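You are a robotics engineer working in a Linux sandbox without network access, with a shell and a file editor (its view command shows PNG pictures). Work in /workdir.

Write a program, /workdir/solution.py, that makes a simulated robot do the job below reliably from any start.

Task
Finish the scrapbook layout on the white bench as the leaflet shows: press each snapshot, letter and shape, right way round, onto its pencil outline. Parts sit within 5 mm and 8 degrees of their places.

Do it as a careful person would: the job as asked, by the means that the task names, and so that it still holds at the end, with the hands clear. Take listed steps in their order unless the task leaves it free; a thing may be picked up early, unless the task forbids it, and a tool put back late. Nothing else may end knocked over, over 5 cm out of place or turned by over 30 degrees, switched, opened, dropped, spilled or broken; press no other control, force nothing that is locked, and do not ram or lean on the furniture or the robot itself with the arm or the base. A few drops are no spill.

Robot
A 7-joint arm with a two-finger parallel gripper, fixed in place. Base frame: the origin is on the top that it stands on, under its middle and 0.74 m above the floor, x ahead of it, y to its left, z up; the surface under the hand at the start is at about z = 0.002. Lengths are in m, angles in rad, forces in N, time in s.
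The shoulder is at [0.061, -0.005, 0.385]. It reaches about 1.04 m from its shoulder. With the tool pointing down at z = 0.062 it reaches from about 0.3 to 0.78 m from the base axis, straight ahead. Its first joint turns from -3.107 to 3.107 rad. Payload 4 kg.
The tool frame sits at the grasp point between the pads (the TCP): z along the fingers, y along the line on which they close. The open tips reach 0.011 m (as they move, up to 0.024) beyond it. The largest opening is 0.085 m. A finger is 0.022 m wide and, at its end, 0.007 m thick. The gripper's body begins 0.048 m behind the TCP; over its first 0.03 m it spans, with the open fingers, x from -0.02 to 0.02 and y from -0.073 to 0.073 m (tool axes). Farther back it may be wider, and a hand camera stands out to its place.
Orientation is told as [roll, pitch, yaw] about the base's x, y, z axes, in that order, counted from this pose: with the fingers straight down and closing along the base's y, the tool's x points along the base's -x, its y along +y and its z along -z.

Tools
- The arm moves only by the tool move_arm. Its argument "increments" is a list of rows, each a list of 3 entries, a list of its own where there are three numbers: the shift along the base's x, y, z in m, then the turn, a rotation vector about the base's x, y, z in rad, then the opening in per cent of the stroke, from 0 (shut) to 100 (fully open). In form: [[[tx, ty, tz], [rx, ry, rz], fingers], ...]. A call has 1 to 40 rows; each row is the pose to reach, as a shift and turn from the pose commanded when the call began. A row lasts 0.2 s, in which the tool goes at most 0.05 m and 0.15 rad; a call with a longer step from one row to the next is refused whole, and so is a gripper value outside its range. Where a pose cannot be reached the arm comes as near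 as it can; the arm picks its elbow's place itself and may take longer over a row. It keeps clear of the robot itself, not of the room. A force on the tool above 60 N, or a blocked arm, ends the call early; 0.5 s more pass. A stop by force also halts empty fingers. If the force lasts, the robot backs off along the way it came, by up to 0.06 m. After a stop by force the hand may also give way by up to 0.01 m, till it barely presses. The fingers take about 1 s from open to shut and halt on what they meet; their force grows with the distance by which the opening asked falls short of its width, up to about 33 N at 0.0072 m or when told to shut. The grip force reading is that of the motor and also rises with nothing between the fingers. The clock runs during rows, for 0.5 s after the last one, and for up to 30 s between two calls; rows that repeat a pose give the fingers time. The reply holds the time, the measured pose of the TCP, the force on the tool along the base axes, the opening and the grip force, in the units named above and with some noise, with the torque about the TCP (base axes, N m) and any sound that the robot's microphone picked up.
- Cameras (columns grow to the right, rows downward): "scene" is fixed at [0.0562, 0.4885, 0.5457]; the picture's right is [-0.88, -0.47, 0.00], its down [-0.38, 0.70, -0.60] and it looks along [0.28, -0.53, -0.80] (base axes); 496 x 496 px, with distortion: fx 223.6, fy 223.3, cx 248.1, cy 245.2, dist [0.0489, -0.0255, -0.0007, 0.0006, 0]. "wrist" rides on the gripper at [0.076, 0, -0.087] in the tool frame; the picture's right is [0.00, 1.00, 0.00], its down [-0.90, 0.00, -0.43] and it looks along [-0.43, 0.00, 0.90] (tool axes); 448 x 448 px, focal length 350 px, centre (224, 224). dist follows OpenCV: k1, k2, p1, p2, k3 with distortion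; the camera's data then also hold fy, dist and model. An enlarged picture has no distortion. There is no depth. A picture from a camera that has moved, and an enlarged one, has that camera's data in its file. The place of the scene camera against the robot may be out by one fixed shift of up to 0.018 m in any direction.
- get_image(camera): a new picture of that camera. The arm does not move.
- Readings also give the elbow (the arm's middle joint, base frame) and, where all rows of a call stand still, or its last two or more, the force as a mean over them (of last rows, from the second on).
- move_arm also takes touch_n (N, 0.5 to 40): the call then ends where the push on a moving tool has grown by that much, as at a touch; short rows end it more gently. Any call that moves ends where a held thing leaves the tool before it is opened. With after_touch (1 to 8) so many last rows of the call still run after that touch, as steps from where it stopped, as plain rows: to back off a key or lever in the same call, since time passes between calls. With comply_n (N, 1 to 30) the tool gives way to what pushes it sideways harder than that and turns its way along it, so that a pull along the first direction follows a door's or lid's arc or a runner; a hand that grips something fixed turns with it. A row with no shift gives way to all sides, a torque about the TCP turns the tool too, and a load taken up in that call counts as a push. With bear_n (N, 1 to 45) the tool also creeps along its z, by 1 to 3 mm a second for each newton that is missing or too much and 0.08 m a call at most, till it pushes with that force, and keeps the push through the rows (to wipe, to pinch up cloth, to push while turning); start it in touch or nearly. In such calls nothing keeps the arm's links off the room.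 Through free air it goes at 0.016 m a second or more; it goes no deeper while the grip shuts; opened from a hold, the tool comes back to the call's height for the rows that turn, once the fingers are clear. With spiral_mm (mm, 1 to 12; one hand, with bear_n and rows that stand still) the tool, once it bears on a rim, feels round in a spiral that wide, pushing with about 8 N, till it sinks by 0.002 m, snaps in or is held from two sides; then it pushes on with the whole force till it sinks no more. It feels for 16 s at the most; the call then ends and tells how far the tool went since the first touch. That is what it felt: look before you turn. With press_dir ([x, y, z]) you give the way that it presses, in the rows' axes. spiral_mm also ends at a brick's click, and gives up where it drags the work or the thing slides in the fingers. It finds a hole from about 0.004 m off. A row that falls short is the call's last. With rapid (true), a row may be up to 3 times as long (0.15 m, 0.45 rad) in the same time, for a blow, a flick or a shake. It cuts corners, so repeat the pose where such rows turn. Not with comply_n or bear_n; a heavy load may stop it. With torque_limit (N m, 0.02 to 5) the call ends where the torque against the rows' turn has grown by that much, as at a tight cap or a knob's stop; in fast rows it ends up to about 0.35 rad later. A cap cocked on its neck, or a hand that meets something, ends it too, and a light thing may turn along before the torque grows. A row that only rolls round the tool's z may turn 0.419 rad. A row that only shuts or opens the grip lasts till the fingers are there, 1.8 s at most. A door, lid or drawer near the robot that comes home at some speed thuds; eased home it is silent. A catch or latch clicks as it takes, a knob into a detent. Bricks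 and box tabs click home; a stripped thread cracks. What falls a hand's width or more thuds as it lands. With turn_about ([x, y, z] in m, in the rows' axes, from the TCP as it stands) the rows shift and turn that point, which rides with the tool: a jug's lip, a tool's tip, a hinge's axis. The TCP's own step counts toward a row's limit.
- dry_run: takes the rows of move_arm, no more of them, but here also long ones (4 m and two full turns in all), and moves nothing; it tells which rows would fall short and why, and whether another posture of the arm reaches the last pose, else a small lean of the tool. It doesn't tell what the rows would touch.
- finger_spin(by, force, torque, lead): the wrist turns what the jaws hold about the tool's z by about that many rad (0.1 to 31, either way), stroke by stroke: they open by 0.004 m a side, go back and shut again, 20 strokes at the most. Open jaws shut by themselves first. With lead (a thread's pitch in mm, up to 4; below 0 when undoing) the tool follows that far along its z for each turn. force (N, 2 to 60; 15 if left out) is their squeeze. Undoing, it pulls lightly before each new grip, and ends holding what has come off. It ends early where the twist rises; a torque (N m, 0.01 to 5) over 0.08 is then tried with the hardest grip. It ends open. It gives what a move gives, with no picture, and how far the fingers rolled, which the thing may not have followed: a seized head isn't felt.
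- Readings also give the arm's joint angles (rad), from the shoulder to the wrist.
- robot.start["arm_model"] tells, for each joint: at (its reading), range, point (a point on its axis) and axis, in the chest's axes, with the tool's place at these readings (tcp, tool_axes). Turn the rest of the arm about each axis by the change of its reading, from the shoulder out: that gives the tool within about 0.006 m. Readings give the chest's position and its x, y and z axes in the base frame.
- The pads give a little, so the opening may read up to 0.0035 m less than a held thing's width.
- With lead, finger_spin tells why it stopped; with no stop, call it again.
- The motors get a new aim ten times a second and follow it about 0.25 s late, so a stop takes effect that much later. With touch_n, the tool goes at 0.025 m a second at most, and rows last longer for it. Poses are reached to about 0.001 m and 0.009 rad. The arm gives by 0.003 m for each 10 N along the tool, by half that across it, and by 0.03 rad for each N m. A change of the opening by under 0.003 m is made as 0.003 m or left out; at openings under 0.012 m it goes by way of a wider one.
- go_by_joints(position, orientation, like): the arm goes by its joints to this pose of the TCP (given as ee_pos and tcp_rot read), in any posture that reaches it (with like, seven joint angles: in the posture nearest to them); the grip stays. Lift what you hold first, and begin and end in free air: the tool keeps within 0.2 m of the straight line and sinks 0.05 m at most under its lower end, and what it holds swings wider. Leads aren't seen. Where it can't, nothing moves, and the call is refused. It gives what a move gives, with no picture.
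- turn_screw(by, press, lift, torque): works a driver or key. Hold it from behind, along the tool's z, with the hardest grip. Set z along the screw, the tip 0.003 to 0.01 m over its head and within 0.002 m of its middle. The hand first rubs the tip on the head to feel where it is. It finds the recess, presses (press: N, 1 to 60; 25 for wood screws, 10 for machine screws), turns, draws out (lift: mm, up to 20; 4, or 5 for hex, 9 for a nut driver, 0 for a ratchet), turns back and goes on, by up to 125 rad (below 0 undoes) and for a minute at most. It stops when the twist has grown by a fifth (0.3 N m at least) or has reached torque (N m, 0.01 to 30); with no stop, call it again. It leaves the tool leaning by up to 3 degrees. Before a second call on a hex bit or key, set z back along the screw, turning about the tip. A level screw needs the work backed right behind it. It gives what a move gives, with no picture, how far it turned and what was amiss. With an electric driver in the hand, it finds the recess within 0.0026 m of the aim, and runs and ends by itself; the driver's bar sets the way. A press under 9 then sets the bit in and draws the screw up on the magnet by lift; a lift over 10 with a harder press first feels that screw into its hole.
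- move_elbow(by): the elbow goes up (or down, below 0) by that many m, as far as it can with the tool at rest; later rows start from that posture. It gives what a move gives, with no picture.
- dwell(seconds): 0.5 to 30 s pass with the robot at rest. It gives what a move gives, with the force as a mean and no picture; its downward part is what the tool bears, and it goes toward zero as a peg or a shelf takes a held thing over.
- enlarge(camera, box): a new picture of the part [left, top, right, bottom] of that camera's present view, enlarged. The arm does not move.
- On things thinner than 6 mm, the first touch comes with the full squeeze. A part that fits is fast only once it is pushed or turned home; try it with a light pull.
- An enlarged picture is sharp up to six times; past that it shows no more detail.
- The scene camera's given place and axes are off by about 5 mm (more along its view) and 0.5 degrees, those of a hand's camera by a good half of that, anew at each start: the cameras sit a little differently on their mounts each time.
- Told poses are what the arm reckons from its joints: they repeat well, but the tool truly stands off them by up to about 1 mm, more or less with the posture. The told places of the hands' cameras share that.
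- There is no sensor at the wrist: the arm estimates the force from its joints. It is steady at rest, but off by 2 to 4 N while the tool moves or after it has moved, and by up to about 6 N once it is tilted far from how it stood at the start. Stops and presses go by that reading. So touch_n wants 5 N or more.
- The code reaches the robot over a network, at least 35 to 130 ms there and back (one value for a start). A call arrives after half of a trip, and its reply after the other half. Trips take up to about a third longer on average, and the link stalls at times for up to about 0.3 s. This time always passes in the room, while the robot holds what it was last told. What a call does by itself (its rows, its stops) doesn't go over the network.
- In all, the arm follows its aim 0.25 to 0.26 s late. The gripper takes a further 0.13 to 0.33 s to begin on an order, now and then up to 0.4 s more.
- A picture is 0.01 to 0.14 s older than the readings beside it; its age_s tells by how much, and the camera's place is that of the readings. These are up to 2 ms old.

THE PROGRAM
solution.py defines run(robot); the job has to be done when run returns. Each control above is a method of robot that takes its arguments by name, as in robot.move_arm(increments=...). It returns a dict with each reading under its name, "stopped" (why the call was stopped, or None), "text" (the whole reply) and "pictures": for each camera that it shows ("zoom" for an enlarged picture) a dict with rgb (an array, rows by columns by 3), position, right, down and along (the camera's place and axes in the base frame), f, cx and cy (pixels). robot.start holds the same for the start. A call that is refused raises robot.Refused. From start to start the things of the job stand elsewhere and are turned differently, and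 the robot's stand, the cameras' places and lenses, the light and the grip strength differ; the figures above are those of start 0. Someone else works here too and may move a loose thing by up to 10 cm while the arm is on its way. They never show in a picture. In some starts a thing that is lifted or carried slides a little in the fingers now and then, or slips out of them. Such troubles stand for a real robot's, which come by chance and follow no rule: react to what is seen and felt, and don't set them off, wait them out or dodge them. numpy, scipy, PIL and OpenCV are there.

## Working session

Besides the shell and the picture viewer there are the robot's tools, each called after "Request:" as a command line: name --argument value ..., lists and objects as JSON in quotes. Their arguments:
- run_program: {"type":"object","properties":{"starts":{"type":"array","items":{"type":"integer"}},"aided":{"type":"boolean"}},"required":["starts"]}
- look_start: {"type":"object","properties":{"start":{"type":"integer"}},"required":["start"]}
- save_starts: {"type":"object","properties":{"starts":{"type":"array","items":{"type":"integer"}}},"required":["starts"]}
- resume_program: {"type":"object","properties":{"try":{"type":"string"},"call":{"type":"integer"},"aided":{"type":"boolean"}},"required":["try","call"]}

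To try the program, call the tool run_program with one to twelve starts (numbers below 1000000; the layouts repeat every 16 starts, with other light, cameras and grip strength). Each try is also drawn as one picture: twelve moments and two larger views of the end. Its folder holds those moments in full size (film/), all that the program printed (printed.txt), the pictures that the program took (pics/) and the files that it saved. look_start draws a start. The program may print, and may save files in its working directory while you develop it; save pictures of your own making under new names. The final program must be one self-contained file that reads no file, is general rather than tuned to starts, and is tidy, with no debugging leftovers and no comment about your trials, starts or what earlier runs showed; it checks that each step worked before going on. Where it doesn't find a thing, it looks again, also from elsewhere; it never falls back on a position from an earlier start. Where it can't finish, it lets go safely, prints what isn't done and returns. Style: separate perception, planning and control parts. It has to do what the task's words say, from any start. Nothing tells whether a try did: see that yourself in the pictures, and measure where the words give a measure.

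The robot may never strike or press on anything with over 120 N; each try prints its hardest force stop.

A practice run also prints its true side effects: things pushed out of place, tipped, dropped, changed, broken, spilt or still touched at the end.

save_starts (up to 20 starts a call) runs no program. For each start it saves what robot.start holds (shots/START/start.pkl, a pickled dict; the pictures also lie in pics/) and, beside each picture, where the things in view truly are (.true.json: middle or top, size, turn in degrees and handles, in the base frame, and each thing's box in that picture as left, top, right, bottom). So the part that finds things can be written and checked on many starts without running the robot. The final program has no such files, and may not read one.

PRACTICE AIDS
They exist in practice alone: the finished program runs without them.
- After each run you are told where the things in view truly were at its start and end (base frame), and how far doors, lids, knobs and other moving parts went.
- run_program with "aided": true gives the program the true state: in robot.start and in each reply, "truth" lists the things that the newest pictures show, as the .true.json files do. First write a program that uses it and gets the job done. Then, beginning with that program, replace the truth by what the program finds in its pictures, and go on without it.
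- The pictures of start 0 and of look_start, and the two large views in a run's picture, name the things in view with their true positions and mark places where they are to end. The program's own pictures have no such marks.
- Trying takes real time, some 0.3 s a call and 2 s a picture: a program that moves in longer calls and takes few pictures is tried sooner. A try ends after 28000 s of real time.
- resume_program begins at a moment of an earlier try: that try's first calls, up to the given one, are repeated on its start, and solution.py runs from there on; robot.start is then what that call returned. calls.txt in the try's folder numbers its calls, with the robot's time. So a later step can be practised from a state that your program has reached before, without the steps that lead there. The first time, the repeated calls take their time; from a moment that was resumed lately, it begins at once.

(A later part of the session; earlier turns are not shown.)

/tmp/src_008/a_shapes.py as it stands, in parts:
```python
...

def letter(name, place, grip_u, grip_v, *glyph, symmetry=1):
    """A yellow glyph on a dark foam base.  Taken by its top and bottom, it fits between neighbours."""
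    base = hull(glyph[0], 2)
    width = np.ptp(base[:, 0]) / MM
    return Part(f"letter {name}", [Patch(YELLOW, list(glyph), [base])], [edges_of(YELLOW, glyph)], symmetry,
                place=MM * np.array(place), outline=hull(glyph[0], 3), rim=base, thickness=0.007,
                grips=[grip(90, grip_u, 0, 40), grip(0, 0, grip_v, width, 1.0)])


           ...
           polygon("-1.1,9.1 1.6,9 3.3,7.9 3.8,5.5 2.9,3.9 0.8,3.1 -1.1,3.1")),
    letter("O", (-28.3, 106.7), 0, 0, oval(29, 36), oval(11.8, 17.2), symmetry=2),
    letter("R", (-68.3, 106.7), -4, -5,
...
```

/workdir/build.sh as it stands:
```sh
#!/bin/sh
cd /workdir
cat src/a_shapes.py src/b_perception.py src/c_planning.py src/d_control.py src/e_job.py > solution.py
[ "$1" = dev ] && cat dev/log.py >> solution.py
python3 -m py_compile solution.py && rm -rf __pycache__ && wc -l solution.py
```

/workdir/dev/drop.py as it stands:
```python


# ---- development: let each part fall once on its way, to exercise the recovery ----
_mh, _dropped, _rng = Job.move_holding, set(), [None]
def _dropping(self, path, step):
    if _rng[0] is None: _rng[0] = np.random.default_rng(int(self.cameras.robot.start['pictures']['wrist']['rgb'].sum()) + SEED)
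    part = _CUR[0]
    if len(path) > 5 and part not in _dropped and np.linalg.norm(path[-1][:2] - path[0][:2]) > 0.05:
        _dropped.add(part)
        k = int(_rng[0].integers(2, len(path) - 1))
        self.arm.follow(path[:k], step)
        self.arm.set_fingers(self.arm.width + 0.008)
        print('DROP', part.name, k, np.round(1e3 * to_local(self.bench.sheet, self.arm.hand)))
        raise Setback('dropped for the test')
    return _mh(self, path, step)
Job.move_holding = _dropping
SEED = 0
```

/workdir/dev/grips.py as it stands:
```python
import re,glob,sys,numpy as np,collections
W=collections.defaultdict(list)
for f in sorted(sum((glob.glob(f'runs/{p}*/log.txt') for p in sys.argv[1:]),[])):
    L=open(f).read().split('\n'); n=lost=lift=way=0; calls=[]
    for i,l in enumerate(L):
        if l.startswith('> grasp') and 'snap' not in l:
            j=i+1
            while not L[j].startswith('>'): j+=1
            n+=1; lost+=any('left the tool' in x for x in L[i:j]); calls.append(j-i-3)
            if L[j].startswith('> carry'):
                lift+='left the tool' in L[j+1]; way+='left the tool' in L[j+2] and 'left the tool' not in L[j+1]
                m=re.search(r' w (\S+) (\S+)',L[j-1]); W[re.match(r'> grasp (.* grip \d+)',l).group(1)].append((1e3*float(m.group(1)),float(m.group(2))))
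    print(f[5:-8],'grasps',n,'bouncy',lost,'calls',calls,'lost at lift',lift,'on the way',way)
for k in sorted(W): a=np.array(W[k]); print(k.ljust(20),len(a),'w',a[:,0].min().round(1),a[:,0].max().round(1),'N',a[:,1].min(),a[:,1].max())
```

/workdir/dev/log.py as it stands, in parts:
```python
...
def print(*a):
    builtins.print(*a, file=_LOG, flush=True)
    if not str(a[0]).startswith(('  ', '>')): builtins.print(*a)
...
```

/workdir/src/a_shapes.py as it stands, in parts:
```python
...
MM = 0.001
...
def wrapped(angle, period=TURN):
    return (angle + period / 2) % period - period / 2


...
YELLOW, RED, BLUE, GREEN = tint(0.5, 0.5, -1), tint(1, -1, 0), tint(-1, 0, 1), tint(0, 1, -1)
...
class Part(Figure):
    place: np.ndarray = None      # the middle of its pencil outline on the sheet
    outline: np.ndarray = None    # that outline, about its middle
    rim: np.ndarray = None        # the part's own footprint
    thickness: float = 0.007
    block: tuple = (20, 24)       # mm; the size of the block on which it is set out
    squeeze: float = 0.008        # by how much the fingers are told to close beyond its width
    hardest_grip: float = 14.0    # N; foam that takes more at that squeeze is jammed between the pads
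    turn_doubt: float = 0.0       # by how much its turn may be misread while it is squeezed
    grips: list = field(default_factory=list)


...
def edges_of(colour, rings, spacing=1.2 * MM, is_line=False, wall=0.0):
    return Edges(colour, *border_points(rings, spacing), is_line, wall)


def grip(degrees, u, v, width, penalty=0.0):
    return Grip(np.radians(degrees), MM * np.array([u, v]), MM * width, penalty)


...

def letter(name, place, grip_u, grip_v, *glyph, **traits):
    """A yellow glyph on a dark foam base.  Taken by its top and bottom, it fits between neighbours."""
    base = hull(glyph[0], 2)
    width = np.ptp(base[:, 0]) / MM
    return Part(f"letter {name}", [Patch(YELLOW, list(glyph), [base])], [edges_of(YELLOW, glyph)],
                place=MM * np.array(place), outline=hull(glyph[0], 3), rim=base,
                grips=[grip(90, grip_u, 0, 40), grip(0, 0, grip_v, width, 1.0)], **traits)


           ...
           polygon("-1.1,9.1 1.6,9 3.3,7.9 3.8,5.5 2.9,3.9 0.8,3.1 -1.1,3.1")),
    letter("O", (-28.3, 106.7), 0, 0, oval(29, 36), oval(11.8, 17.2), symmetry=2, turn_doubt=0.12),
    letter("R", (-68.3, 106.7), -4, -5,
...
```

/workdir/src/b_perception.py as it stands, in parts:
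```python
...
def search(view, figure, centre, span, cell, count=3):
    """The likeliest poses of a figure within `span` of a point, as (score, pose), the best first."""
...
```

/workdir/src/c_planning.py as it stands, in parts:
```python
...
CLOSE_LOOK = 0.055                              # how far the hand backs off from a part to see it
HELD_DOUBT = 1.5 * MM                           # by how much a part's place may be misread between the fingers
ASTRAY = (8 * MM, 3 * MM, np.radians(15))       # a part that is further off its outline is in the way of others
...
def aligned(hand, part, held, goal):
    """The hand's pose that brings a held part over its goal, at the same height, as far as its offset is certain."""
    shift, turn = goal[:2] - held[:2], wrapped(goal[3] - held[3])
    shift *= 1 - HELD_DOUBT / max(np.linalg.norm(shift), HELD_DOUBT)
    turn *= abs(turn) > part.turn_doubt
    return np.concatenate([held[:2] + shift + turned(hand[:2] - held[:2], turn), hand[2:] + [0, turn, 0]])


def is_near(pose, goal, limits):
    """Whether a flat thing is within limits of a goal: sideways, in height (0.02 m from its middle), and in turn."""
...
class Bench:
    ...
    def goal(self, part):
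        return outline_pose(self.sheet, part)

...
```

Request:
run_program --starts '[1015,1013,1011,23]' --aided true

```text
start 1015: the program ran to its end; ended at 625 s after 442 calls; force stops 0; side effects: none; picture: runs/034_start1015/film.png
truly, at the start (base frame, m): foam sticker c middle [0.586, 0.136, 0.014], turned -135.0 degrees; foam sticker r middle [0.688, 0.128, 0.014], turned -135.0 degrees; foam sticker o middle [0.484, 0.145, 0.014], turned -135.0 degrees; foam sticker p middle [0.633, 0.183, 0.014], turned -135.0 degrees; foam sticker f middle [0.578, 0.238, 0.014], turned -135.0 degrees; foam sticker u middle [0.641, 0.081, 0.014], turned -135.0 degrees; foam sticker n middle [0.54, 0.09, 0.014], turned -135.0 degrees; teal framed snapshot middle [0.232, -0.32, 0.014], turned -135.0 degrees; pink framed snapshot middle [0.18, -0.202, 0.014], turned -135.0 degrees; green framed snapshot middle [0.113, -0.269, 0.014], turned -135.0 degrees; red foam heart middle [0.529, 0.194, 0.014], turned -135.0 degrees; blue foam flower middle [0.595, 0.035, 0.015], turned -135.0 degrees; pencil marked layout sheet middle [0.375, -0.064, 0.004], turned -135.0 degrees
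truly, at the end (base frame, m): foam sticker c middle [0.526, -0.063, 0.008], turned -134.0 degrees; foam sticker r middle [0.497, -0.092, 0.008], turned -136.0 degrees; foam sticker o middle [0.47, -0.119, 0.008], turned -135.0 degrees; foam sticker p middle [0.442, -0.147, 0.008], turned -136.0 degrees; foam sticker f middle [0.278, -0.008, 0.008], turned -136.0 degrees; foam sticker u middle [0.252, -0.036, 0.008], turned -136.0 degrees; foam sticker n middle [0.223, -0.065, 0.008], turned -136.0 degrees; teal framed snapshot middle [0.438, -0.002, 0.007], turned -135.0 degrees; pink framed snapshot middle [0.375, -0.063, 0.007], turned -135.0 degrees; green framed snapshot middle [0.313, -0.126, 0.007], turned -136.0 degrees; red foam heart middle [0.378, -0.208, 0.007], turned -135.0 degrees; blue foam flower middle [0.362, 0.076, 0.008], turned -135.0 degrees; pencil marked layout sheet middle [0.375, -0.064, 0.004], turned -135.0 degrees; scrapbook layout leaflet middle [0.571, -0.253, 0.133], turned -134.0 degrees
All parts are pressed onto their outlines.
FINAL green:0.3/-1 pink:1.0/0 teal:0.8/0 P:0.6/-1 O:0.6/0 R:1.9/-1 C:1.0/1 N:0.1/-1 U:1.1/-1 F:1.6/-1 flower:1.5/0 heart:0.5/0
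real 763 cpu 64 calls 442

start 1013: the program ran to its end; ended at 687 s after 499 calls; force stops 0; side effects: none; picture: runs/034_start1013/film.png
truly, at the start (base frame, m): foam sticker c middle [0.318, 0.411, 0.014], turned -90.0 degrees; foam sticker r middle [0.396, 0.477, 0.014], turned -90.0 degrees; foam sticker o middle [0.24, 0.345, 0.014], turned -90.0 degrees; foam sticker p middle [0.318, 0.477, 0.014], turned -90.0 degrees; foam sticker f middle [0.24, 0.477, 0.014], turned -90.0 degrees; foam sticker u middle [0.396, 0.411, 0.014], turned -90.0 degrees; foam sticker n middle [0.318, 0.345, 0.014], turned -90.0 degrees; teal framed snapshot middle [0.39, -0.162, 0.014], turned -90.0 degrees; pink framed snapshot middle [0.27, -0.115, 0.014], turned -90.0 degrees; green framed snapshot middle [0.27, -0.21, 0.014], turned -90.0 degrees; red foam heart middle [0.237, 0.411, 0.014], turned -90.0 degrees; blue foam flower middle [0.396, 0.345, 0.015], turned -90.0 degrees; scrapbook layout leaflet middle [0.581, 0.122, 0.133], turned -91.0 degrees
truly, at the end (base frame, m): foam sticker c middle [0.418, 0.227, 0.008], turned -90.0 degrees; foam sticker r middle [0.418, 0.186, 0.008], turned -91.0 degrees; foam sticker o middle [0.418, 0.146, 0.008], turned -90.0 degrees; foam sticker p middle [0.417, 0.107, 0.008], turned -91.0 degrees; foam sticker f middle [0.204, 0.093, 0.008], turned -91.0 degrees; foam sticker u middle [0.203, 0.052, 0.008], turned -90.0 degrees; foam sticker n middle [0.203, 0.012, 0.008], turned -90.0 degrees; teal framed snapshot middle [0.31, 0.208, 0.007], turned -91.0 degrees; pink framed snapshot middle [0.309, 0.12, 0.007], turned -90.0 degrees; green framed snapshot middle [0.309, 0.033, 0.007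], turned -90.0 degrees; red foam heart middle [0.413, 0.02, 0.007], turned -90.0 degrees; blue foam flower middle [0.202, 0.209, 0.008], turned -90.0 degrees; pencil marked layout sheet middle [0.31, 0.12, 0.004], turned -90.0 degrees; scrapbook layout leaflet middle [0.581, 0.122, 0.133], turned -91.0 degrees
While laying the flower: stopped in row 3: the held thing left the tool; the commanded pose is now the measured one
All parts are pressed onto their outlines.
FINAL green:1.4/0 pink:1.0/0 teal:0.0/-1 P:1.6/-1 O:2.6/0 R:2.6/-1 C:1.8/0 N:0.4/0 U:0.4/0 F:1.6/-1 flower:1.4/0 heart:1.4/0
real 843 cpu 68 calls 499

start 1011: the program ran to its end; ended at 856 s after 614 calls; force stops 0; side effects: none; picture: runs/034_start1011/film.png
truly, at the start (base frame, m): foam sticker c middle [0.586, 0.136, 0.014], turned -135.0 degrees; foam sticker r middle [0.688, 0.128, 0.014], turned -135.0 degrees; foam sticker o middle [0.484, 0.145, 0.014], turned -135.0 degrees; foam sticker p middle [0.633, 0.183, 0.014], turned -135.0 degrees; foam sticker f middle [0.578, 0.238, 0.014], turned -135.0 degrees; foam sticker u middle [0.641, 0.081, 0.014], turned -135.0 degrees; foam sticker n middle [0.54, 0.09, 0.014], turned -135.0 degrees; teal framed snapshot middle [0.232, -0.32, 0.014], turned -135.0 degrees; pink framed snapshot middle [0.18, -0.202, 0.014], turned -135.0 degrees; green framed snapshot middle [0.113, -0.269, 0.014], turned -135.0 degrees; red foam heart middle [0.529, 0.194, 0.014], turned -135.0 degrees; blue foam flower middle [0.595, 0.035, 0.015], turned -135.0 degrees
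truly, at the end (base frame, m): foam sticker c middle [0.527, -0.063, 0.008], turned -134.0 degrees; foam sticker r middle [0.499, -0.092, 0.008], turned -136.0 degrees; foam sticker o middle [0.47, -0.12, 0.008], turned -135.0 degrees; foam sticker p middle [0.442, -0.147, 0.008], turned -136.0 degrees; foam sticker f middle [0.278, -0.01, 0.008], turned -135.0 degrees; foam sticker u middle [0.251, -0.037, 0.008], turned -135.0 degrees; foam sticker n middle [0.223, -0.065, 0.008], turned -136.0 degrees; teal framed snapshot middle [0.438, -0.002, 0.007], turned -135.0 degrees; pink framed snapshot middle [0.375, -0.064, 0.007], turned -135.0 degrees; green framed snapshot middle [0.313, -0.126, 0.007], turned -135.0 degrees; red foam heart middle [0.377, -0.208, 0.007], turned -135.0 degrees; blue foam flower middle [0.363, 0.076, 0.008], turned -136.0 degrees; pencil marked layout sheet middle [0.376, -0.064, 0.004], turned -135.0 degrees; scrapbook layout leaflet middle [0.63, -0.188, 0.133], turned -134.0 degrees
While laying the letter O: it does not stay on its outline
All parts are pressed onto their outlines.
FINAL green:0.8/0 pink:1.0/0 teal:0.3/0 P:1.5/-1 O:1.6/0 R:1.1/-1 C:1.0/1 N:1.0/-1 U:1.3/0 F:2.8/0 flower:1.5/-1 heart:2.5/0
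real 1001 cpu 79 calls 614

start 23: the program ran to its end; ended at 616 s after 446 calls; force stops 0; side effects: none; picture: runs/034_start23/film.png
truly, at the start (base frame, m): foam sticker c middle [0.586, 0.136, 0.014], turned -135.0 degrees; foam sticker r middle [0.688, 0.128, 0.014], turned -135.0 degrees; foam sticker o middle [0.484, 0.145, 0.014], turned -135.0 degrees; foam sticker p middle [0.633, 0.183, 0.014], turned -135.0 degrees; foam sticker f middle [0.578, 0.238, 0.014], turned -135.0 degrees; foam sticker u middle [0.641, 0.081, 0.014], turned -135.0 degrees; foam sticker n middle [0.54, 0.09, 0.014], turned -135.0 degrees; teal framed snapshot middle [0.232, -0.32, 0.014], turned -135.0 degrees; pink framed snapshot middle [0.18, -0.202, 0.014], turned -135.0 degrees; green framed snapshot middle [0.113, -0.269, 0.014], turned -135.0 degrees; red foam heart middle [0.529, 0.194, 0.014], turned -135.0 degrees; blue foam flower middle [0.595, 0.035, 0.015], turned -135.0 degrees; scrapbook layout leaflet middle [0.571, -0.253, 0.133], turned -134.0 degrees; pencil marked layout sheet middle [0.375, -0.064, 0.004], turned -135.0 degrees
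truly, at the end (base frame, m): foam sticker c middle [0.526, -0.063, 0.008], turned -136.0 degrees; foam sticker r middle [0.498, -0.091, 0.008], turned -136.0 degrees; foam sticker o middle [0.47, -0.119, 0.008], turned -136.0 degrees; foam sticker p middle [0.441, -0.148, 0.008], turned -136.0 degrees; foam sticker f middle [0.279, -0.008, 0.008], turned -136.0 degrees; foam sticker u middle [0.25, -0.036, 0.008], turned -135.0 degrees; foam sticker n middle [0.223, -0.065, 0.008], turned -135.0 degrees; teal framed snapshot middle [0.436, -0.001, 0.007], turned -135.0 degrees; pink framed snapshot middle [0.375, -0.064, 0.007], turned -136.0 degrees; green framed snapshot middle [0.312, -0.127, 0.007], turned -135.0 degrees; red foam heart middle [0.378, -0.208, 0.007], turned -135.0 degrees; blue foam flower middle [0.362, 0.075, 0.008], turned -135.0 degrees; pencil marked layout sheet middle [0.375, -0.064, 0.004], turned -135.0 degrees; scrapbook layout leaflet middle [0.571, -0.253, 0.133], turned -134.0 degrees
All parts are pressed onto their outlines.
FINAL green:1.1/0 pink:0.0/-1 teal:1.4/0 P:1.5/-1 O:0.6/-1 R:0.8/-1 C:1.0/-1 N:0.1/0 U:1.5/0 F:0.8/-1 flower:0.9/0 heart:0.5/0
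real 756 cpu 65 calls 446
```

```bash
cd /workdir && python3 dev/grips.py 034; python3 - <<'EOF'
import re
L=open('runs/034_start1011/log.txt').read().split('\n')
a=L.index('> lay letter O'); b=L.index('> lay letter R')
for l in L[a:b]:
    if l.startswith(('>','While')) or 'sight' in l or 'register' in l or 'TRUTH' in l or 'triang' in l:
        if l.startswith('> grasp') or l.startswith('> approach'): continue
        print(re.sub(r'\[0\.\d+ .*?\] like','like',l)[:170])
EOF
```

```text
034_start1011 grasps 13 bouncy 3 calls [2, 5, 5, 4, 4, 2, 5, 2, 2, 2, 2, 2, 2] lost at lift 0 on the way 0
034_start1013 grasps 12 bouncy 2 calls [2, 2, 2, 2, 2, 2, 2, 2, 2, 6, 2, 4] lost at lift 1 on the way 0
034_start1015 grasps 9 bouncy 1 calls [2, 2, 2, 2, 2, 2, 2, 4, 2] lost at lift 0 on the way 0
034_start23 grasps 9 bouncy 1 calls [2, 2, 2, 2, 2, 2, 2, 3, 2] lost at lift 0 on the way 0
flower grip 0        6 w 31.9 36.0 N 1.9 6.9
heart grip 0         4 w 38.0 38.4 N 5.3 6.3
letter C grip 90     4 w 33.6 34.0 N 6.1 7.7
letter F grip 90     4 w 34.4 34.7 N 7.5 8.9
letter N grip 90     4 w 33.2 34.4 N 6.8 9.4
letter O grip 90     8 w 33.6 34.4 N 5.8 7.1
letter P grip 90     5 w 33.9 34.8 N 7.3 7.9
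letter R grip 90     4 w 33.6 34.4 N 6.9 8.0
letter U grip 90     4 w 34.0 34.5 N 6.5 7.5
> lay letter O
    register [0. 0.] at [-225.  -70.]
    sight3 letter O like 0.98 share 0.92 dguess [-0.3  0.2  0.  -0.6] err [ 0.1  0.2 -0.1 -0.4] tilt 0
> carry letter O grip 90 twist -6.28 lean 0.0 tip 0.5 
    register [-0.4  0.5] at [-28. 107.]
    sight3 letter O [ 0.4698 -0.118   0.0369  3.6937  0.      0.    ] like 0.78 share 0.75 dguess [ -0.    1.1   0.  -13.2] err [ -0.2   2.   -0.1 -13.4] tilt 0
    register [-0.3  0.6] at [-28. 107.]
    sight3 letter O [ 0.4701 -0.1178  0.0109  4.1617  0.      0.    ] like 0.98 share 0.95 dguess [ 0.3  1.3  0.  13.6] err [-0.9  1.2 -0.1  0.4] tilt 0
> survey  
    sight6 letter O [ 0.4706 -0.1184  0.0114  4.1599 -0.0257 -0.015 ] like 0.99 share 1.00 dguess [-0.6 -0.6 -2.6 13.5] err [-0.4  0.6  0.4  0.3] tilt 0
    sight6 letter O [ 0.4708 -0.118   0.0109  4.1411 -0.0084  0.0198] like 0.99 share 1.00 dguess [ 0.2  0.4 -0.4 -1.1] err [-0.2  1.  -0.1 -0.7] tilt 0
    triang letter O [ 0.4706 -0.1184  0.0101  4.1578 -0.0173  0.0137] tiltdeg 1.3 err [-0.4  0.6 -0.9  0.2] tilt 0
    sight6 letter P [ 0.4415 -0.1474  0.0108  3.9159 -0.0708  0.0392] like 0.99 share 1.00 dguess [ 0.3  0.4 -0.1  0.3] err [-0.5  0.6 -0.2  0.4] tilt 0
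    sight6 letter P [ 0.4413 -0.1477  0.0107  3.916   0.0243 -0.018 ] like 0.99 share 1.00 dguess [-0.2 -0.4 -0.1  0. ] err [-0.7  0.3 -0.3  0.4] tilt 0
    triang letter P [ 0.4415 -0.1475  0.0101  3.9122  0.0108 -0.0164] tiltdeg 1.1 err [-0.5  0.5 -0.9  0.2] tilt 0
    register [-0.4  0.7] at [-29. 107.]
    sight3 letter O [ 0.4701 -0.1179  0.0109  4.1581  0.      0.    ] like 0.98 share 0.96 dguess [-0.5  0.5  0.   0. ] err [-0.9  1.1 -0.1  0.2] tilt 0
> carry letter O grip 90 twist -6.28 lean 0.0 tip 0.5 
    register [-0.1  0.4] at [-28. 107.]
    sight3 letter O [ 0.4701 -0.1174  0.0369  4.1024  0.      0.    ] like 0.72 share 0.61 dguess [ 0.2  1.8  0.  10.2] err [ 0.1  2.6  0.9 10.1] tilt 0
    register [-0.3  0.2] at [-28. 107.]
    sight3 letter O [ 0.4692 -0.1184  0.0109  3.738   0.      0.    ] like 0.98 share 0.93 dguess [ -0.7   0.8   0.  -10.7] err [-0.8  1.6 -0.1 -0.8] tilt 0
> survey  
    sight6 letter O [ 0.4693 -0.1189  0.0116  3.7427 -0.0189  0.011 ] like 0.99 share 1.00 dguess [ -0.5   0.3  -2.3 -10.4] err [-0.7  1.1  0.6 -0.6] tilt 0
    sight6 letter O [ 0.4698 -0.1184  0.011   3.7514 -0.0137  0.0098] like 0.99 share 1.00 dguess [ 0.5  0.5 -0.6  0.5] err [-0.2  1.6 -0.  -0.1] tilt 0
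    triang letter O [ 0.4693 -0.1188  0.0098  3.7411 -0.0106  0.0198] tiltdeg 1.3 err [-0.7  1.2 -1.2 -0.6] tilt 0
    sight6 letter P [ 0.4412 -0.147   0.0107  3.9163 -0.0734  0.0276] like 0.99 share 1.00 dguess [-0.3 -0.5 -0.2  0.2] err [ 0.2 -0.  -0.3  0.4] tilt 0
    sight6 letter P [ 0.4412 -0.1474  0.0105  3.916   0.0252 -0.02  ] like 0.99 share 1.00 dguess [-0.1 -0.4 -0.2 -0. ] err [ 0.2 -0.4 -0.5  0.4] tilt 0
    triang letter P [ 0.4413 -0.1472  0.01    3.9123  0.0117 -0.0166] tiltdeg 1.2 err [ 0.3 -0.2 -1.   0.2] tilt 0
    register [-0.3  0.3] at [-28. 106.]
    sight3 letter O [ 0.4692 -0.1184  0.0109  3.745   0.      0.    ] like 0.98 share 0.95 dguess [-0.1  0.4  0.   0.2] err [-0.8  1.6 -0.1 -0.4] tilt 0
> carry letter O grip 90 twist -6.28 lean 0.0 tip 0.5 
    register [-0.2  0.4] at [-28. 107.]
    sight3 letter O [ 0.4698 -0.1179  0.0369  3.6889  0.      0.    ] like 0.76 share 0.68 dguess [ -0.1   1.2   0.  -13.5] err [ -0.2   2.1  -0.1 -12.6] tilt 0
    register [-0.1  0.4] at [-28. 107.]
    sight3 letter O [ 0.4698 -0.1183  0.0109  4.1491  0.      0.    ] like 0.98 share 0.96 dguess [-0.1  0.8  0.  12.8] err [-0.2  0.7 -0.1 -0.3] tilt 0
> survey  
    sight6 letter O [ 0.47   -0.1189  0.0113  4.1487 -0.0099  0.0223] like 0.99 share 1.00 dguess [ 0.1  0.3 -2.6 12.8] err [-0.   0.1  0.3 -0.3] tilt 0
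    sight6 letter O [ 0.4701 -0.1184  0.0108  4.1294 -0.0076  0.0195] like 0.99 share 1.00 dguess [ 0.1  0.5 -0.5 -1.1] err [ 0.1  0.6 -0.2 -1.4] tilt 0
    triang letter O [ 0.4698 -0.1189  0.0099  4.1468 -0.0172  0.0138] tiltdeg 1.3 err [-0.2  0.1 -1.1 -0.4] tilt 0
    sight6 letter P [ 0.4411 -0.1472  0.0107  3.9159 -0.0784  0.0335] like 0.99 share 1.00 dguess [ 0.6 -0.6 -0.2  0.2] err [ 0.1 -0.2 -0.3  0.4] tilt 0
    sight6 letter P [ 0.4412 -0.1474  0.0107  3.9161  0.0262 -0.0199] like 0.99 share 1.00 dguess [ 0.1 -0.2  0.   0. ] err [ 0.2 -0.4 -0.3  0.4] tilt 0
    triang letter P [ 0.4412 -0.1473  0.0107  3.9122  0.0113 -0.0161] tiltdeg 1.1 err [ 0.2 -0.3 -0.3  0.2] tilt 0
While laying the letter O: it does not stay on its outline
> let_go
> lay letter O
    register [-0.1  0.3] at [-28. 106.]
    sight3 letter O [ 0.4698 -0.1183  0.0109  4.1513  0.      0.    ] like 0.98 share 0.99 dguess [-0.1  0.5  0.   0.3] err [-0.2  0.7 -0.1 -0.1] tilt 0
> carry letter O grip 90 twist -6.28 lean 0.0 tip 0.5 
    register [0.  0.3] at [-28. 107.]
    sight3 letter O [ 0.4697 -0.1188  0.0369  3.6632  0.      0.    ] like 0.76 share 0.56 dguess [ -0.1   0.4   0.  -15. ] err [  0.7   2.2  -0.1 -15.1] tilt 0
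    register [0.  0.1] at [-28. 107.]
    sight3 letter O [ 0.4694 -0.119   0.0109  4.1857  0.      0.    ] like 0.98 share 1.00 dguess [-0.5  0.2  0.  14.9] err [-0.6  1.  -0.1 -0.2] tilt 0
> survey  
    sight6 letter O [ 0.4695 -0.1194  0.0113  4.1855 -0.0234 -0.0078] like 0.99 share 1.00 dguess [-0.4 -0.2 -2.6 14.9] err [-0.5  0.6  0.3 -0.2] tilt 0
    sight6 letter O [ 0.4694 -0.1189  0.011   4.2203 -0.0257 -0.0121] like 0.99 share 1.00 dguess [-0.1  0.5 -0.3  2. ] err [-0.6  1.1 -0.   1.8] tilt 0
    triang letter O [ 0.4694 -0.1193  0.0103  4.1858 -0.0167  0.0093] tiltdeg 1.1 err [-0.6  0.7 -0.7 -0.2] tilt 0
    sight6 letter P [ 0.4411 -0.1467  0.0107  3.9163 -0.0784  0.0292] like 0.99 share 1.00 dguess [-0.6  0.3 -0.2  0.2] err [ 0.1  0.3 -0.3  0.4] tilt 0
    sight6 letter P [ 0.4409 -0.1473  0.0108  3.9156  0.0223 -0.0177] like 0.98 share 1.00 dguess [-0.2 -0.6  0.1 -0. ] err [-0.1 -0.3 -0.2  0.3] tilt 0
    triang letter P [ 0.4411 -0.147   0.0098  3.9121  0.0113 -0.0159] tiltdeg 1.1 err [ 0.1  0.  -1.2  0.1] tilt 0
    register [-0.1  0.2] at [-28. 106.]
    sight3 letter O [ 0.4694 -0.1189  0.0109  4.1821  0.      0.    ] like 0.98 share 0.94 dguess [ 0.   0.4  0.  -0.2] err [-0.6  1.1 -0.1 -0.4] tilt 0
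> carry letter O grip 90 twist -6.28 lean 0.0 tip 0.5 
    register [ 0.2 -0. ] at [-28. 107.]
    sight3 letter O [ 0.4697 -0.1181  0.0369  3.9989  0.      0.    ] like 0.72 share 0.57 dguess [-0.2  1.1  0.   4.2] err [-0.3  1.9  0.9  4.1] tilt 0
    register [0.1 0.2] at [-28. 107.]
    sight3 letter O [ 0.4692 -0.119   0.0109  3.9203  0.      0.    ] like 0.98 share 0.91 dguess [-0.7  0.1  0.  -0.3] err [ 0.2  1.  -0.1 -0.4] tilt 0
> press letter O
    register [-0.2  0.2] at [-28. 106.]
    sight3 letter O [ 0.4692 -0.1191  0.0109  3.9233  0.      0.    ] like 0.98 share 0.94 dguess [-0.  -0.   0.   0.2] err [-0.8  0.9 -0.1 -0.2] tilt 0
```

```bash
cd /workdir && cat > dev/held.py <<'EOF'
import re,glob,sys,numpy as np,collections
E=collections.defaultdict(list)
for f in sorted(sum((glob.glob(f'runs/{p}*/log.txt') for p in sys.argv[1:]),[])):
    L=open(f).read().split('\n')
    for i,l in enumerate(L):
        m=re.match(r'> carry (.*) grip (\d+)',l)
        if not m: continue
        for x in L[i+1:i+9]:
            if x.startswith('>'): break
            s=re.match(r'    sight3 (.*?) \[.*?\] like (\S+) share (\S+) dguess \[(.*?)\] err \[(.*?)\] tilt (\d+)',x)
            if s:
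                e=[float(v) for v in s.group(5).split()]; 
                per=60 if 'flower' in l else 180 if ' O ' in l else 360
                E[m.group(1)+' '+m.group(2)].append(f"{np.hypot(*e[:2]):.1f}/{(e[3]+per/2)%per-per/2:.0f}"+('?' if float(s.group(2))<0.7 or float(s.group(2))+float(s.group(3))<1.3 else '')); break
for k in sorted(E): print(k.ljust(18),' '.join(E[k]))
EOF
python3 dev/held.py 034; python3 - <<'EOF'
import re
L=open('runs/034_start1013/log.txt').read().split('\n')
a=L.index('> lay flower')
def f(x):
    m=re.match(r'  #(\d+) t(\S+) (\S+) \[(.*?)\] .* F \[(.*?)\] w (\S+) (\S+)',x)
    return f"  t{m.group(2)} {m.group(3)} [{m.group(4)}] F[{m.group(5)}] w{m.group(6)} g{m.group(7)}"+(' LOST' if 'left the tool' in x else '') if m else x[:150]
print('\n'.join(f(x) for x in L[a:a+26] if 'pic' not in x))
EOF
```

```text
flower 0           1.2/-0 1.8/5? 1.3/8? 2.9/-1 1.7/-0
green snapshot 0   0.7/-0 1.3/0 0.6/-0 1.4/0
heart 0            0.4/-0 2.2/-0 0.6/-1 0.9/-0
letter C 90        1.6/-1 0.8/0 0.7/-0 1.6/1
letter F 90        3.4/-0 1.1/0 1.6/0 1.2/1
letter N 90        1.1/0 0.8/0 2.3/0 3.4/0
letter O 90        2.0/-13 2.6/10 2.1/-13 2.3/-15 1.9/4? 1.3/-4 1.2/-1 1.2/-2
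letter P 90        2.6/0 1.9/1 2.3/2 0.8/1 1.7/1
letter R 90        1.8/0 1.7/0 1.9/1 1.2/1
letter U 90        1.9/-0 0.5/0 2.3/0 2.5/1
pink snapshot 0    0.6/0 3.6/-0? 0.9/0 1.1/0
teal snapshot 0    0.5/0 2.4/-0 0.9/-0 1.7/0?
> lay flower
> approach flower 
  t533.1 J0.01 [0.399, 0.345, 0.0888] F[0.9, 0.6, -0.1] w0.0852 g0.1
  t534.1 n2 [0.3986, 0.3452, 0.0893] F[-0.1, 0.5, 0.6] w0.0524 g0.0
    register [0. 0.] at [-225.   86.]
    sight3 flower [0.3983 0.3453 0.0173 4.7089 0.     0.    ] like 0.88 share 0.98 dguess [-0.3  0.1  0.  -0.1] err [ 2.3  0.3 -1.7 -0.2] tilt 0
> grasp flower grip 0 twist -7.85 lean 0.0 tip 0.5
  t535.7 n4 [0.3974, 0.3457, 0.0486] F[0.5, 0.4, -0.5] w0.0524 g0.1
  t537.2 n5T [0.3982, 0.3456, 0.0338] F[0.5, 1.1, 0.2] w0.0524 g0.0
  t538.4 n3 [0.3981, 0.3457, 0.0342] F[0.9, 0.4, 0.8] w0.0328 g6.3
  t540.4 n3 [0.3981, 0.3456, 0.0346] F[0.6, 0.2, 0.6] w0.0328 g6.9
> carry flower grip 0 twist -7.85 lean 0.0 tip 0.5 
  t541.8 n3 [0.3982, 0.3457, 0.0528] F[-0.5, 0.3, 0.6] w0.034 g0.2 LOST
  t543.0 n3 [0.3982, 0.3457, 0.0527] F[-0.5, 0.3, 0.6] w0.0336 g0.0
  t544.4 n4 [0.3982, 0.3457, 0.0773] F[1.2, 0.0, 0.1] w0.0336 g0.0
  t546.1 n3 [0.3982, 0.3458, 0.0773] F[1.3, 0.0, 0.1] w0.0 g18.3
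  t548.0 n3 [0.3985, 0.3456, 0.0772] F[1.2, -0.2, 0.5] w0.0424 g0.2
> survey  
  t550.4 J0.01 [0.3609, 0.3481, 0.288] F[0.6, -1.3, -0.3] w0.0424 g0.1
  t551.9 n2 [0.3617, 0.3472, 0.2879] F[0.9, -0.1, 0.0] w0.0852 g0.0
    sight6 flower [ 0.3988  0.3462  0.0179  4.7056 -0.0106 -0.0168] like 0.91 share 1.00 dguess [ 0.6  0.5  4.2 -0.2] err [ 2.8  1.2 -1.1 -0.4] tilt 0
  t556.6 J0.01 [0.2353, 0.3555, 0.2405] F[1.1, -0.3, 0.9] w0.0852 g0.1
  t557.6 n2 [0.2356, 0.3557, 0.2406] F[1.5, 0.7, 1.2] w0.0852 g0.1
```

```bash
cd /workdir && python3 - <<'EOF'
import re,glob,collections
for f in sorted(glob.glob('runs/02[5-8]*/log.txt')+glob.glob('runs/03[014]*/log.txt')):
    L=open(f).read().split('\n'); out=[]
    for i,l in enumerate(L):
        m=re.match(r'> carry flower grip (\d+) twist \S+ lean (\S+) tip (\S+)',l)
        if m:
            w=lambda x:'%.1f/%s'%(1e3*float(re.search(r' w (\S+) (\S+)',x).group(1)),re.search(r' w (\S+) (\S+)',x).group(2))
            res='LIFT' if 'left the' in L[i+1] else 'WAY' if 'left the' in L[i+2] else ''
            out.append(f"g{m.group(1)} l{m.group(2)} {w(L[i-1])}>{w(L[i+1])} {res}")
    print(f[5:-8].replace('_start','/'),' | '.join(out))
EOF
```

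```text
025/17 g0 l0.0 36.1/2.6>36.1/2.6  | g0 l0.0 36.1/2.9>36.1/3.0 
025/18 g0 l0.0 36.5/2.6>36.5/2.2 
025/20 g0 l0.0 36.7/2.3>36.7/2.2 
025/22 g0 l0.0 35.9/2.9>35.9/2.2 
025/23 g0 l0.0 34.8/3.7>34.8/3.1 
025/25 g0 l0.3 36.4/2.2>36.4/2.6 
026/0 g0 l0.0 35.9/2.8>35.9/2.5 
026/15 g0 l0.0 35.2/3.4>35.2/3.6 
026/17 g0 l0.0 36.1/2.5>36.1/2.4 
026/18 g0 l0.0 36.5/1.6>36.5/1.8 
026/23 g0 l0.0 35.2/3.7>35.2/2.9  | g0 l0.0 36.0/2.7>36.0/2.4 
026/25 g0 l0.3 36.4/2.2>36.4/2.3 
027/1 g0 l0.0 36.0/2.4>36.0/2.2 
027/15 g0 l0.0 35.2/3.4>35.2/3.2 
027/18 g0 l0.0 36.0/2.1>36.0/2.4 
027/23 g0 l0.0 35.2/3.3>35.2/3.8 
027/25 g0 l0.3 36.4/2.5>36.4/2.3 
027/7 g0 l0.0 36.1/3.1>36.1/2.7 
028/12 g0 l0.0 36.3/2.5>36.3/2.3  | g60 l0.0 36.3/3.1>36.3/2.3 
028/14 g0 l0.0 36.0/2.0>36.0/1.7  | g0 l0.0 36.0/2.5>36.0/3.0 
028/3 g0 l0.0 36.8/2.7>36.3/2.0  | g0 l0.0 36.3/2.2>36.3/2.0 
028/9 g0 l0.3 36.4/2.6>36.0/2.1  | g0 l-0.3 36.0/3.4>36.0/2.6 
030/1013 g0 l0.0 36.4/2.1>36.0/2.1 WAY | g120 l0.0 36.8/6.9>35.2/0.1 LIFT | g60 l0.0 35.6/3.2>35.6/2.7 
031/1011 g0 l0.0 34.8/4.4>34.5/4.0 
031/1013 g0 l0.0 36.0/3.0>36.0/2.9 
031/1015 g0 l0.0 36.7/3.8>35.6/0.1 LIFT | g0 l0.1 34.4/3.5>34.4/3.5 
031/1016 g0 l0.0 36.3/2.5>36.3/2.7 
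034/1011 g0 l0.0 31.9/6.3>31.9/6.4 
034/1013 g0 l0.0 32.8/6.9>34.0/0.2 LIFT | g0 l0.0 34.0/4.3>34.0/5.1  | g0 l0.0 33.6/5.2>33.6/4.7 
034/1015 g0 l0.0 36.0/1.9>33.7/1.8 
034/23 g0 l0.0 32.8/5.6>32.8/6.1 
```

```bash
cd /workdir && python3 - <<'EOF'
def sub(path, old, new):
    s = open(path).read()
    assert s.count(old) == 1, (path, old, s.count(old))
    open(path, 'w').write(s.replace(old, new))
sub('src/a_shapes.py', '''    turn_doubt: float = 0.0       # by how much its turn may be misread while it is squeezed
''', '')
sub('src/a_shapes.py', ', symmetry=2, turn_doubt=0.12)', ', symmetry=2)')
sub('src/a_shapes.py', 'def letter(name, place, grip_u, grip_v, *glyph, **traits):', 'def letter(name, place, grip_u, grip_v, *glyph, symmetry=1):')
sub('src/a_shapes.py', '[edges_of(YELLOW, glyph)],\n', '[edges_of(YELLOW, glyph)], symmetry,\n')
sub('src/a_shapes.py', 'grip(0, 0, grip_v, width, 1.0)], **traits)', 'grip(0, 0, grip_v, width, 1.0)])')
sub('src/c_planning.py', '''    """The hand's pose that brings a held part over its goal, at the same height, as far as its offset is certain."""
    shift, turn = goal[:2] - held[:2], wrapped(goal[3] - held[3])
    shift *= 1 - HELD_DOUBT / max(np.linalg.norm(shift), HELD_DOUBT)
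    turn *= abs(turn) > part.turn_doubt
''', '''    """The hand's pose that brings a held part over its goal, at the same height, as far as its offset is certain.

    Roundish parts do not show their turn while they are squeezed.
    """
    shift = goal[:2] - held[:2]
    shift *= 1 - HELD_DOUBT / max(np.linalg.norm(shift), HELD_DOUBT)
    turn = wrapped(goal[3] - held[3]) if part.symmetry == 1 else 0.0
''')
sub('src/c_planning.py', 'HELD_DOUBT = 1.5 * MM    ', 'HELD_DOUBT = 2 * MM      ')
EOF
./build.sh && awk 'length>120' solution.py; grep -n "turn_doubt\|traits" solution.py; ./build.sh dev && sed -i 's/^SEED = .*/SEED = 7/' dev/drop.py && cat dev/drop.py >> solution.py
```

```text
1624 solution.py
1708 solution.py
```

Request:
run_program --starts '[1011,1013,1010,1017]' --aided true

```text
start 1011: the program ran to its end; ended at 1406 s after 987 calls; force stops 0; side effects: none; picture: runs/035_start1011/film.png
truly, at the start (base frame, m): foam sticker c middle [0.586, 0.136, 0.014], turned -135.0 degrees; foam sticker r middle [0.688, 0.128, 0.014], turned -135.0 degrees; foam sticker o middle [0.484, 0.145, 0.014], turned -135.0 degrees; foam sticker p middle [0.633, 0.183, 0.014], turned -135.0 degrees; foam sticker f middle [0.578, 0.238, 0.014], turned -135.0 degrees; foam sticker u middle [0.641, 0.081, 0.014], turned -135.0 degrees; foam sticker n middle [0.54, 0.09, 0.014], turned -135.0 degrees; teal framed snapshot middle [0.232, -0.32, 0.014], turned -135.0 degrees; pink framed snapshot middle [0.18, -0.202, 0.014], turned -135.0 degrees; green framed snapshot middle [0.113, -0.269, 0.014], turned -135.0 degrees; red foam heart middle [0.529, 0.194, 0.014], turned -135.0 degrees; blue foam flower middle [0.595, 0.035, 0.015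], turned -135.0 degrees
truly, at the end (base frame, m): foam sticker c middle [0.526, -0.063, 0.008], turned -138.0 degrees; foam sticker r middle [0.5, -0.089, 0.008], turned -135.0 degrees; foam sticker o middle [0.471, -0.119, 0.008], turned -136.0 degrees; foam sticker p middle [0.443, -0.147, 0.008], turned -135.0 degrees; foam sticker f middle [0.279, -0.008, 0.008], turned -135.0 degrees; foam sticker u middle [0.25, -0.037, 0.008], turned -135.0 degrees; foam sticker n middle [0.221, -0.066, 0.008], turned -135.0 degrees; teal framed snapshot middle [0.438, -0.001, 0.007], turned -135.0 degrees; pink framed snapshot middle [0.376, -0.063, 0.007], turned -135.0 degrees; green framed snapshot middle [0.313, -0.126, 0.007], turned -133.0 degrees; red foam heart middle [0.378, -0.208, 0.007], turned -135.0 degrees; blue foam flower middle [0.363, 0.076, 0.008], turned -135.0 degrees; pencil marked layout sheet middle [0.375, -0.064, 0.004], turned -135.0 degrees; scrapbook layout leaflet middle [0.63, -0.188, 0.133], turned -134.0 degrees
While laying the green snapshot: stopped in row 7: the held thing left the tool; the commanded pose is now the measured one
DROP pink snapshot 28 [23. -2.]
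While laying the pink snapshot: dropped for the test
DROP teal snapshot 21 [35. 27.]
While laying the teal snapshot: dropped for the test
DROP letter P 4 [-326.   17.]
While laying the letter P: dropped for the test
DROP letter O 2 [-219.  -65.]
While laying the letter O: dropped for the test
While laying the letter O: stopped in row 11: the held thing left the tool; the commanded pose is now the measured one
DROP letter R 10 [-275.   92.]
While laying the letter R: dropped for the test
DROP letter C 15 [-205.   54.]
While laying the letter C: dropped for the test
DROP letter N 5 [-185.   -7.]
While laying the letter N: dropped for the test
DROP letter U 8 [-208.   41.]
While laying the letter U: dropped for the test
DROP letter F 28 [ -16. -103.]
While laying the letter F: dropped for the test
DROP flower 20 [-140.  -36.]
While laying the flower: dropped for the test
DROP heart 18 [-70.  34.]
While laying the heart: dropped for the test
All parts are pressed onto their outlines.
FINAL green:0.3/2 pink:1.4/0 teal:1.1/0 P:0.8/0 O:0.7/-1 R:2.5/0 C:1.0/-3 N:2.2/0 U:1.3/0 F:0.8/0 flower:1.2/0 heart:0.5/0
real 1562 cpu 134 calls 987

start 1013: the program ran to its end; ended at 1471 s after 1033 calls; force stops 0; side effects: none; picture: runs/035_start1013/film.png
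truly, at the start (base frame, m): foam sticker c middle [0.318, 0.411, 0.014], turned -90.0 degrees; foam sticker r middle [0.396, 0.477, 0.014], turned -90.0 degrees; foam sticker o middle [0.24, 0.345, 0.014], turned -90.0 degrees; foam sticker p middle [0.318, 0.477, 0.014], turned -90.0 degrees; foam sticker f middle [0.24, 0.477, 0.014], turned -90.0 degrees; foam sticker u middle [0.396, 0.411, 0.014], turned -90.0 degrees; foam sticker n middle [0.318, 0.345, 0.014], turned -90.0 degrees; teal framed snapshot middle [0.39, -0.162, 0.014], turned -90.0 degrees; pink framed snapshot middle [0.27, -0.115, 0.014], turned -90.0 degrees; green framed snapshot middle [0.27, -0.21, 0.014], turned -90.0 degrees; red foam heart middle [0.237, 0.411, 0.014], turned -90.0 degrees; blue foam flower middle [0.396, 0.345, 0.015], turned -90.0 degrees; scrapbook layout leaflet middle [0.581, 0.122, 0.133], turned -91.0 degrees
truly, at the end (base frame, m): foam sticker c middle [0.417, 0.226, 0.008], turned -89.0 degrees; foam sticker r middle [0.417, 0.188, 0.008], turned -90.0 degrees; foam sticker o middle [0.417, 0.145, 0.008], turned -90.0 degrees; foam sticker p middle [0.416, 0.108, 0.008], turned -89.0 degrees; foam sticker f middle [0.204, 0.091, 0.008], turned -90.0 degrees; foam sticker u middle [0.204, 0.05, 0.008], turned -91.0 degrees; foam sticker n middle [0.203, 0.011, 0.008], turned -91.0 degrees; teal framed snapshot middle [0.309, 0.208, 0.007], turned -90.0 degrees; pink framed snapshot middle [0.31, 0.12, 0.007], turned -90.0 degrees; green framed snapshot middle [0.309, 0.032, 0.007], turned -90.0 degrees; red foam heart middle [0.414, 0.019, 0.007], turned -90.0 degrees; blue foam flower middle [0.205, 0.209, 0.008], turned -90.0 degrees; pencil marked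 layout sheet middle [0.31, 0.12, 0.004], turned -90.0 degrees; scrapbook layout leaflet middle [0.581, 0.122, 0.133], turned -91.0 degrees
DROP green snapshot 14 [233.  -4.]
While laying the green snapshot: dropped for the test
DROP pink snapshot 22 [ 71. -10.]
While laying the pink snapshot: dropped for the test
While laying the pink snapshot: the fingers get at the pink snapshot from no side
DROP teal snapshot 3 [258.  76.]
While laying the teal snapshot: dropped for the test
DROP letter P 20 [-129.   70.]
While laying the letter P: dropped for the test
DROP letter O 20 [-101.   41.]
While laying the letter O: dropped for the test
DROP letter R 11 [-266.   92.]
While laying the letter R: dropped for the test
DROP letter C 18 [-188.   64.]
While laying the letter C: dropped for the test
DROP letter N 17 [-53. -54.]
While laying the letter N: dropped for the test
DROP letter U 4 [-259.   66.]
While laying the letter U: dropped for the test
DROP letter F 20 [-119.  -94.]
While laying the letter F: dropped for the test
DROP flower 2 [-219.   78.]
While laying the flower: dropped for the test
DROP heart 12 [-148.   -1.]
While laying the heart: dropped for the test
All parts are pressed onto their outlines.
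FINAL green:1.0/0 pink:0.0/0 teal:1.0/0 P:0.9/1 O:3.3/0 R:0.4/0 C:2.3/1 N:0.8/-1 U:1.8/-1 F:0.9/0 flower:1.8/0 heart:1.6/0
real 1611 cpu 147 calls 1033

start 1010: the program ran to its end; ended at 1520 s after 1040 calls; force stops 0; side effects: none; picture: runs/035_start1010/film.png
truly, at the start (base frame, m): foam sticker c middle [0.318, 0.461, 0.014], turned -90.0 degrees; foam sticker r middle [0.396, 0.527, 0.014], turned -90.0 degrees; foam sticker o middle [0.24, 0.395, 0.014], turned -90.0 degrees; foam sticker p middle [0.318, 0.527, 0.014], turned -90.0 degrees; foam sticker f middle [0.24, 0.527, 0.014], turned -90.0 degrees; foam sticker u middle [0.396, 0.461, 0.014], turned -90.0 degrees; foam sticker n middle [0.318, 0.395, 0.014], turned -90.0 degrees; teal framed snapshot middle [0.39, -0.112, 0.014], turned -90.0 degrees; pink framed snapshot middle [0.27, -0.065, 0.014], turned -90.0 degrees; green framed snapshot middle [0.27, -0.16, 0.014], turned -90.0 degrees; red foam heart middle [0.237, 0.461, 0.014], turned -90.0 degrees; blue foam flower middle [0.396, 0.395, 0.015], turned -90.0 degrees; scrapbook layout leaflet middle [0.585, 0.201, 0.133], turned -91.0 degrees; pencil marked layout sheet middle [0.31, 0.17, 0.004], turned -90.0 degrees
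truly, at the end (base frame, m): foam sticker c middle [0.417, 0.278, 0.008], turned -90.0 degrees; foam sticker r middle [0.417, 0.239, 0.008], turned -91.0 degrees; foam sticker o middle [0.417, 0.198, 0.008], turned -90.0 degrees; foam sticker p middle [0.417, 0.159, 0.008], turned -91.0 degrees; foam sticker f middle [0.204, 0.142, 0.008], turned -90.0 degrees; foam sticker u middle [0.203, 0.102, 0.008], turned -90.0 degrees; foam sticker n middle [0.202, 0.062, 0.008], turned -91.0 degrees; teal framed snapshot middle [0.311, 0.259, 0.007], turned -90.0 degrees; pink framed snapshot middle [0.311, 0.17, 0.007], turned -90.0 degrees; green framed snapshot middle [0.311, 0.082, 0.007], turned -90.0 degrees; red foam heart middle [0.415, 0.072, 0.007], turned -90.0 degrees; blue foam flower middle [0.204, 0.26, 0.008], turned -90.0 degrees; pencil marked layout sheet middle [0.31, 0.17, 0.004], turned -90.0 degrees; scrapbook layout leaflet middle [0.585, 0.201, 0.133], turned -91.0 degrees
DROP green snapshot 22 [163.   4.]
While laying the green snapshot: dropped for the test
DROP pink snapshot 11 [157. -24.]
While laying the pink snapshot: dropped for the test
DROP teal snapshot 17 [85. 38.]
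While laying the teal snapshot: dropped for the test
While laying the teal snapshot: something lies under it
DROP letter P 8 [-277.   30.]
While laying the letter P: dropped for the test
DROP letter O 17 [-120.   24.]
While laying the letter O: dropped for the test
DROP letter R 24 [-140.  101.]
While laying the letter R: dropped for the test
DROP letter C 20 [-175.   70.]
While laying the letter C: dropped for the test
DROP letter N 21 [ -7. -69.]
While laying the letter N: dropped for the test
DROP letter U 21 [-54. -43.]
While laying the letter U: dropped for the test
DROP letter F 21 [-106.  -95.]
While laying the letter F: dropped for the test
DROP flower 18 [-148.  -23.]
While laying the flower: dropped for the test
DROP heart 29 [73. 99.]
While laying the heart: dropped for the test
All parts are pressed onto their outlines.
FINAL green:1.0/0 pink:1.0/0 teal:1.4/0 P:0.5/-1 O:0.4/0 R:0.8/-1 C:0.4/0 N:1.3/-1 U:0.4/0 F:0.8/0 flower:0.8/0 heart:1.6/0
real 1634 cpu 150 calls 1040

start 1017: the program ran to its end; ended at 1715 s after 1157 calls; force stops 0; side effects: none; picture: runs/035_start1017/film.png
truly, at the start (base frame, m): foam sticker c middle [0.318, 0.311, 0.014], turned -90.0 degrees; foam sticker r middle [0.396, 0.377, 0.014], turned -90.0 degrees; foam sticker o middle [0.24, 0.245, 0.014], turned -90.0 degrees; foam sticker p middle [0.318, 0.377, 0.014], turned -90.0 degrees; foam sticker f middle [0.24, 0.377, 0.014], turned -90.0 degrees; foam sticker u middle [0.396, 0.311, 0.014], turned -90.0 degrees; foam sticker n middle [0.318, 0.245, 0.014], turned -90.0 degrees; teal framed snapshot middle [0.39, -0.262, 0.014], turned -90.0 degrees; pink framed snapshot middle [0.27, -0.215, 0.014], turned -90.0 degrees; green framed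 snapshot middle [0.27, -0.31, 0.014], turned -90.0 degrees; red foam heart middle [0.237, 0.311, 0.014], turned -90.0 degrees; blue foam flower middle [0.396, 0.245, 0.015], turned -90.0 degrees; pencil marked layout sheet middle [0.31, 0.02, 0.004], turned -90.0 degrees
truly, at the end (base frame, m): foam sticker c middle [0.417, 0.128, 0.008], turned -90.0 degrees; foam sticker r middle [0.416, 0.088, 0.008], turned -90.0 degrees; foam sticker o middle [0.416, 0.05, 0.008], turned -90.0 degrees; foam sticker p middle [0.417, 0.009, 0.008], turned -90.0 degrees; foam sticker f middle [0.203, -0.008, 0.008], turned -90.0 degrees; foam sticker u middle [0.203, -0.047, 0.008], turned -90.0 degrees; foam sticker n middle [0.203, -0.087, 0.008], turned -90.0 degrees; teal framed snapshot middle [0.309, 0.109, 0.007], turned -90.0 degrees; pink framed snapshot middle [0.309, 0.021, 0.007], turned -90.0 degrees; green framed snapshot middle [0.311, -0.068, 0.007], turned -90.0 degrees; red foam heart middle [0.414, -0.079, 0.007], turned -90.0 degrees; blue foam flower middle [0.202, 0.11, 0.008], turned -90.0 degrees; pencil marked layout sheet middle [0.31, 0.02, 0.004], turned -90.0 degrees; scrapbook layout leaflet middle [0.587, 0.04, 0.133], turned -89.0 degrees
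DROP green snapshot 8 [274. -30.]
While laying the green snapshot: dropped for the test
DROP pink snapshot 20 [ 86. -13.]
While laying the pink snapshot: dropped for the test
DROP teal snapshot 2 [270.  78.]
While laying the teal snapshot: dropped for the test
DROP letter P 29 [-18. 100.]
While laying the letter P: dropped for the test
While laying the letter O: stopped in row 3: the held thing left the tool; the commanded pose is now the measured one
DROP letter O 19 [-105.   36.]
While laying the letter O: dropped for the test
While laying the letter R: stopped in row 9: the held thing left the tool; the commanded pose is now the measured one
DROP letter C 15 [-206.   54.]
While laying the letter C: dropped for the test
DROP letter N 27 [ 73. -60.]
While laying the letter N: dropped for the test
DROP letter U 22 [-31. -33.]
While laying the letter U: dropped for the test
While laying the letter U: stopped in row 5: the held thing left the tool; the commanded pose is now the measured one
DROP letter F 9 [-265.  -81.]
While laying the letter F: dropped for the test
DROP flower 12 [-176.   17.]
While laying the flower: dropped for the test
DROP heart 19 [-56.  40.]
While laying the heart: dropped for the test
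All parts are pressed onto their outlines.
FINAL green:1.0/0 pink:1.4/0 teal:1.4/0 P:0.5/0 O:1.8/0 R:0.8/0 C:0.4/0 N:1.3/0 U:1.3/0 F:0.5/0 flower:1.4/0 heart:0.5/0
real 1911 cpu 186 calls 1157
```

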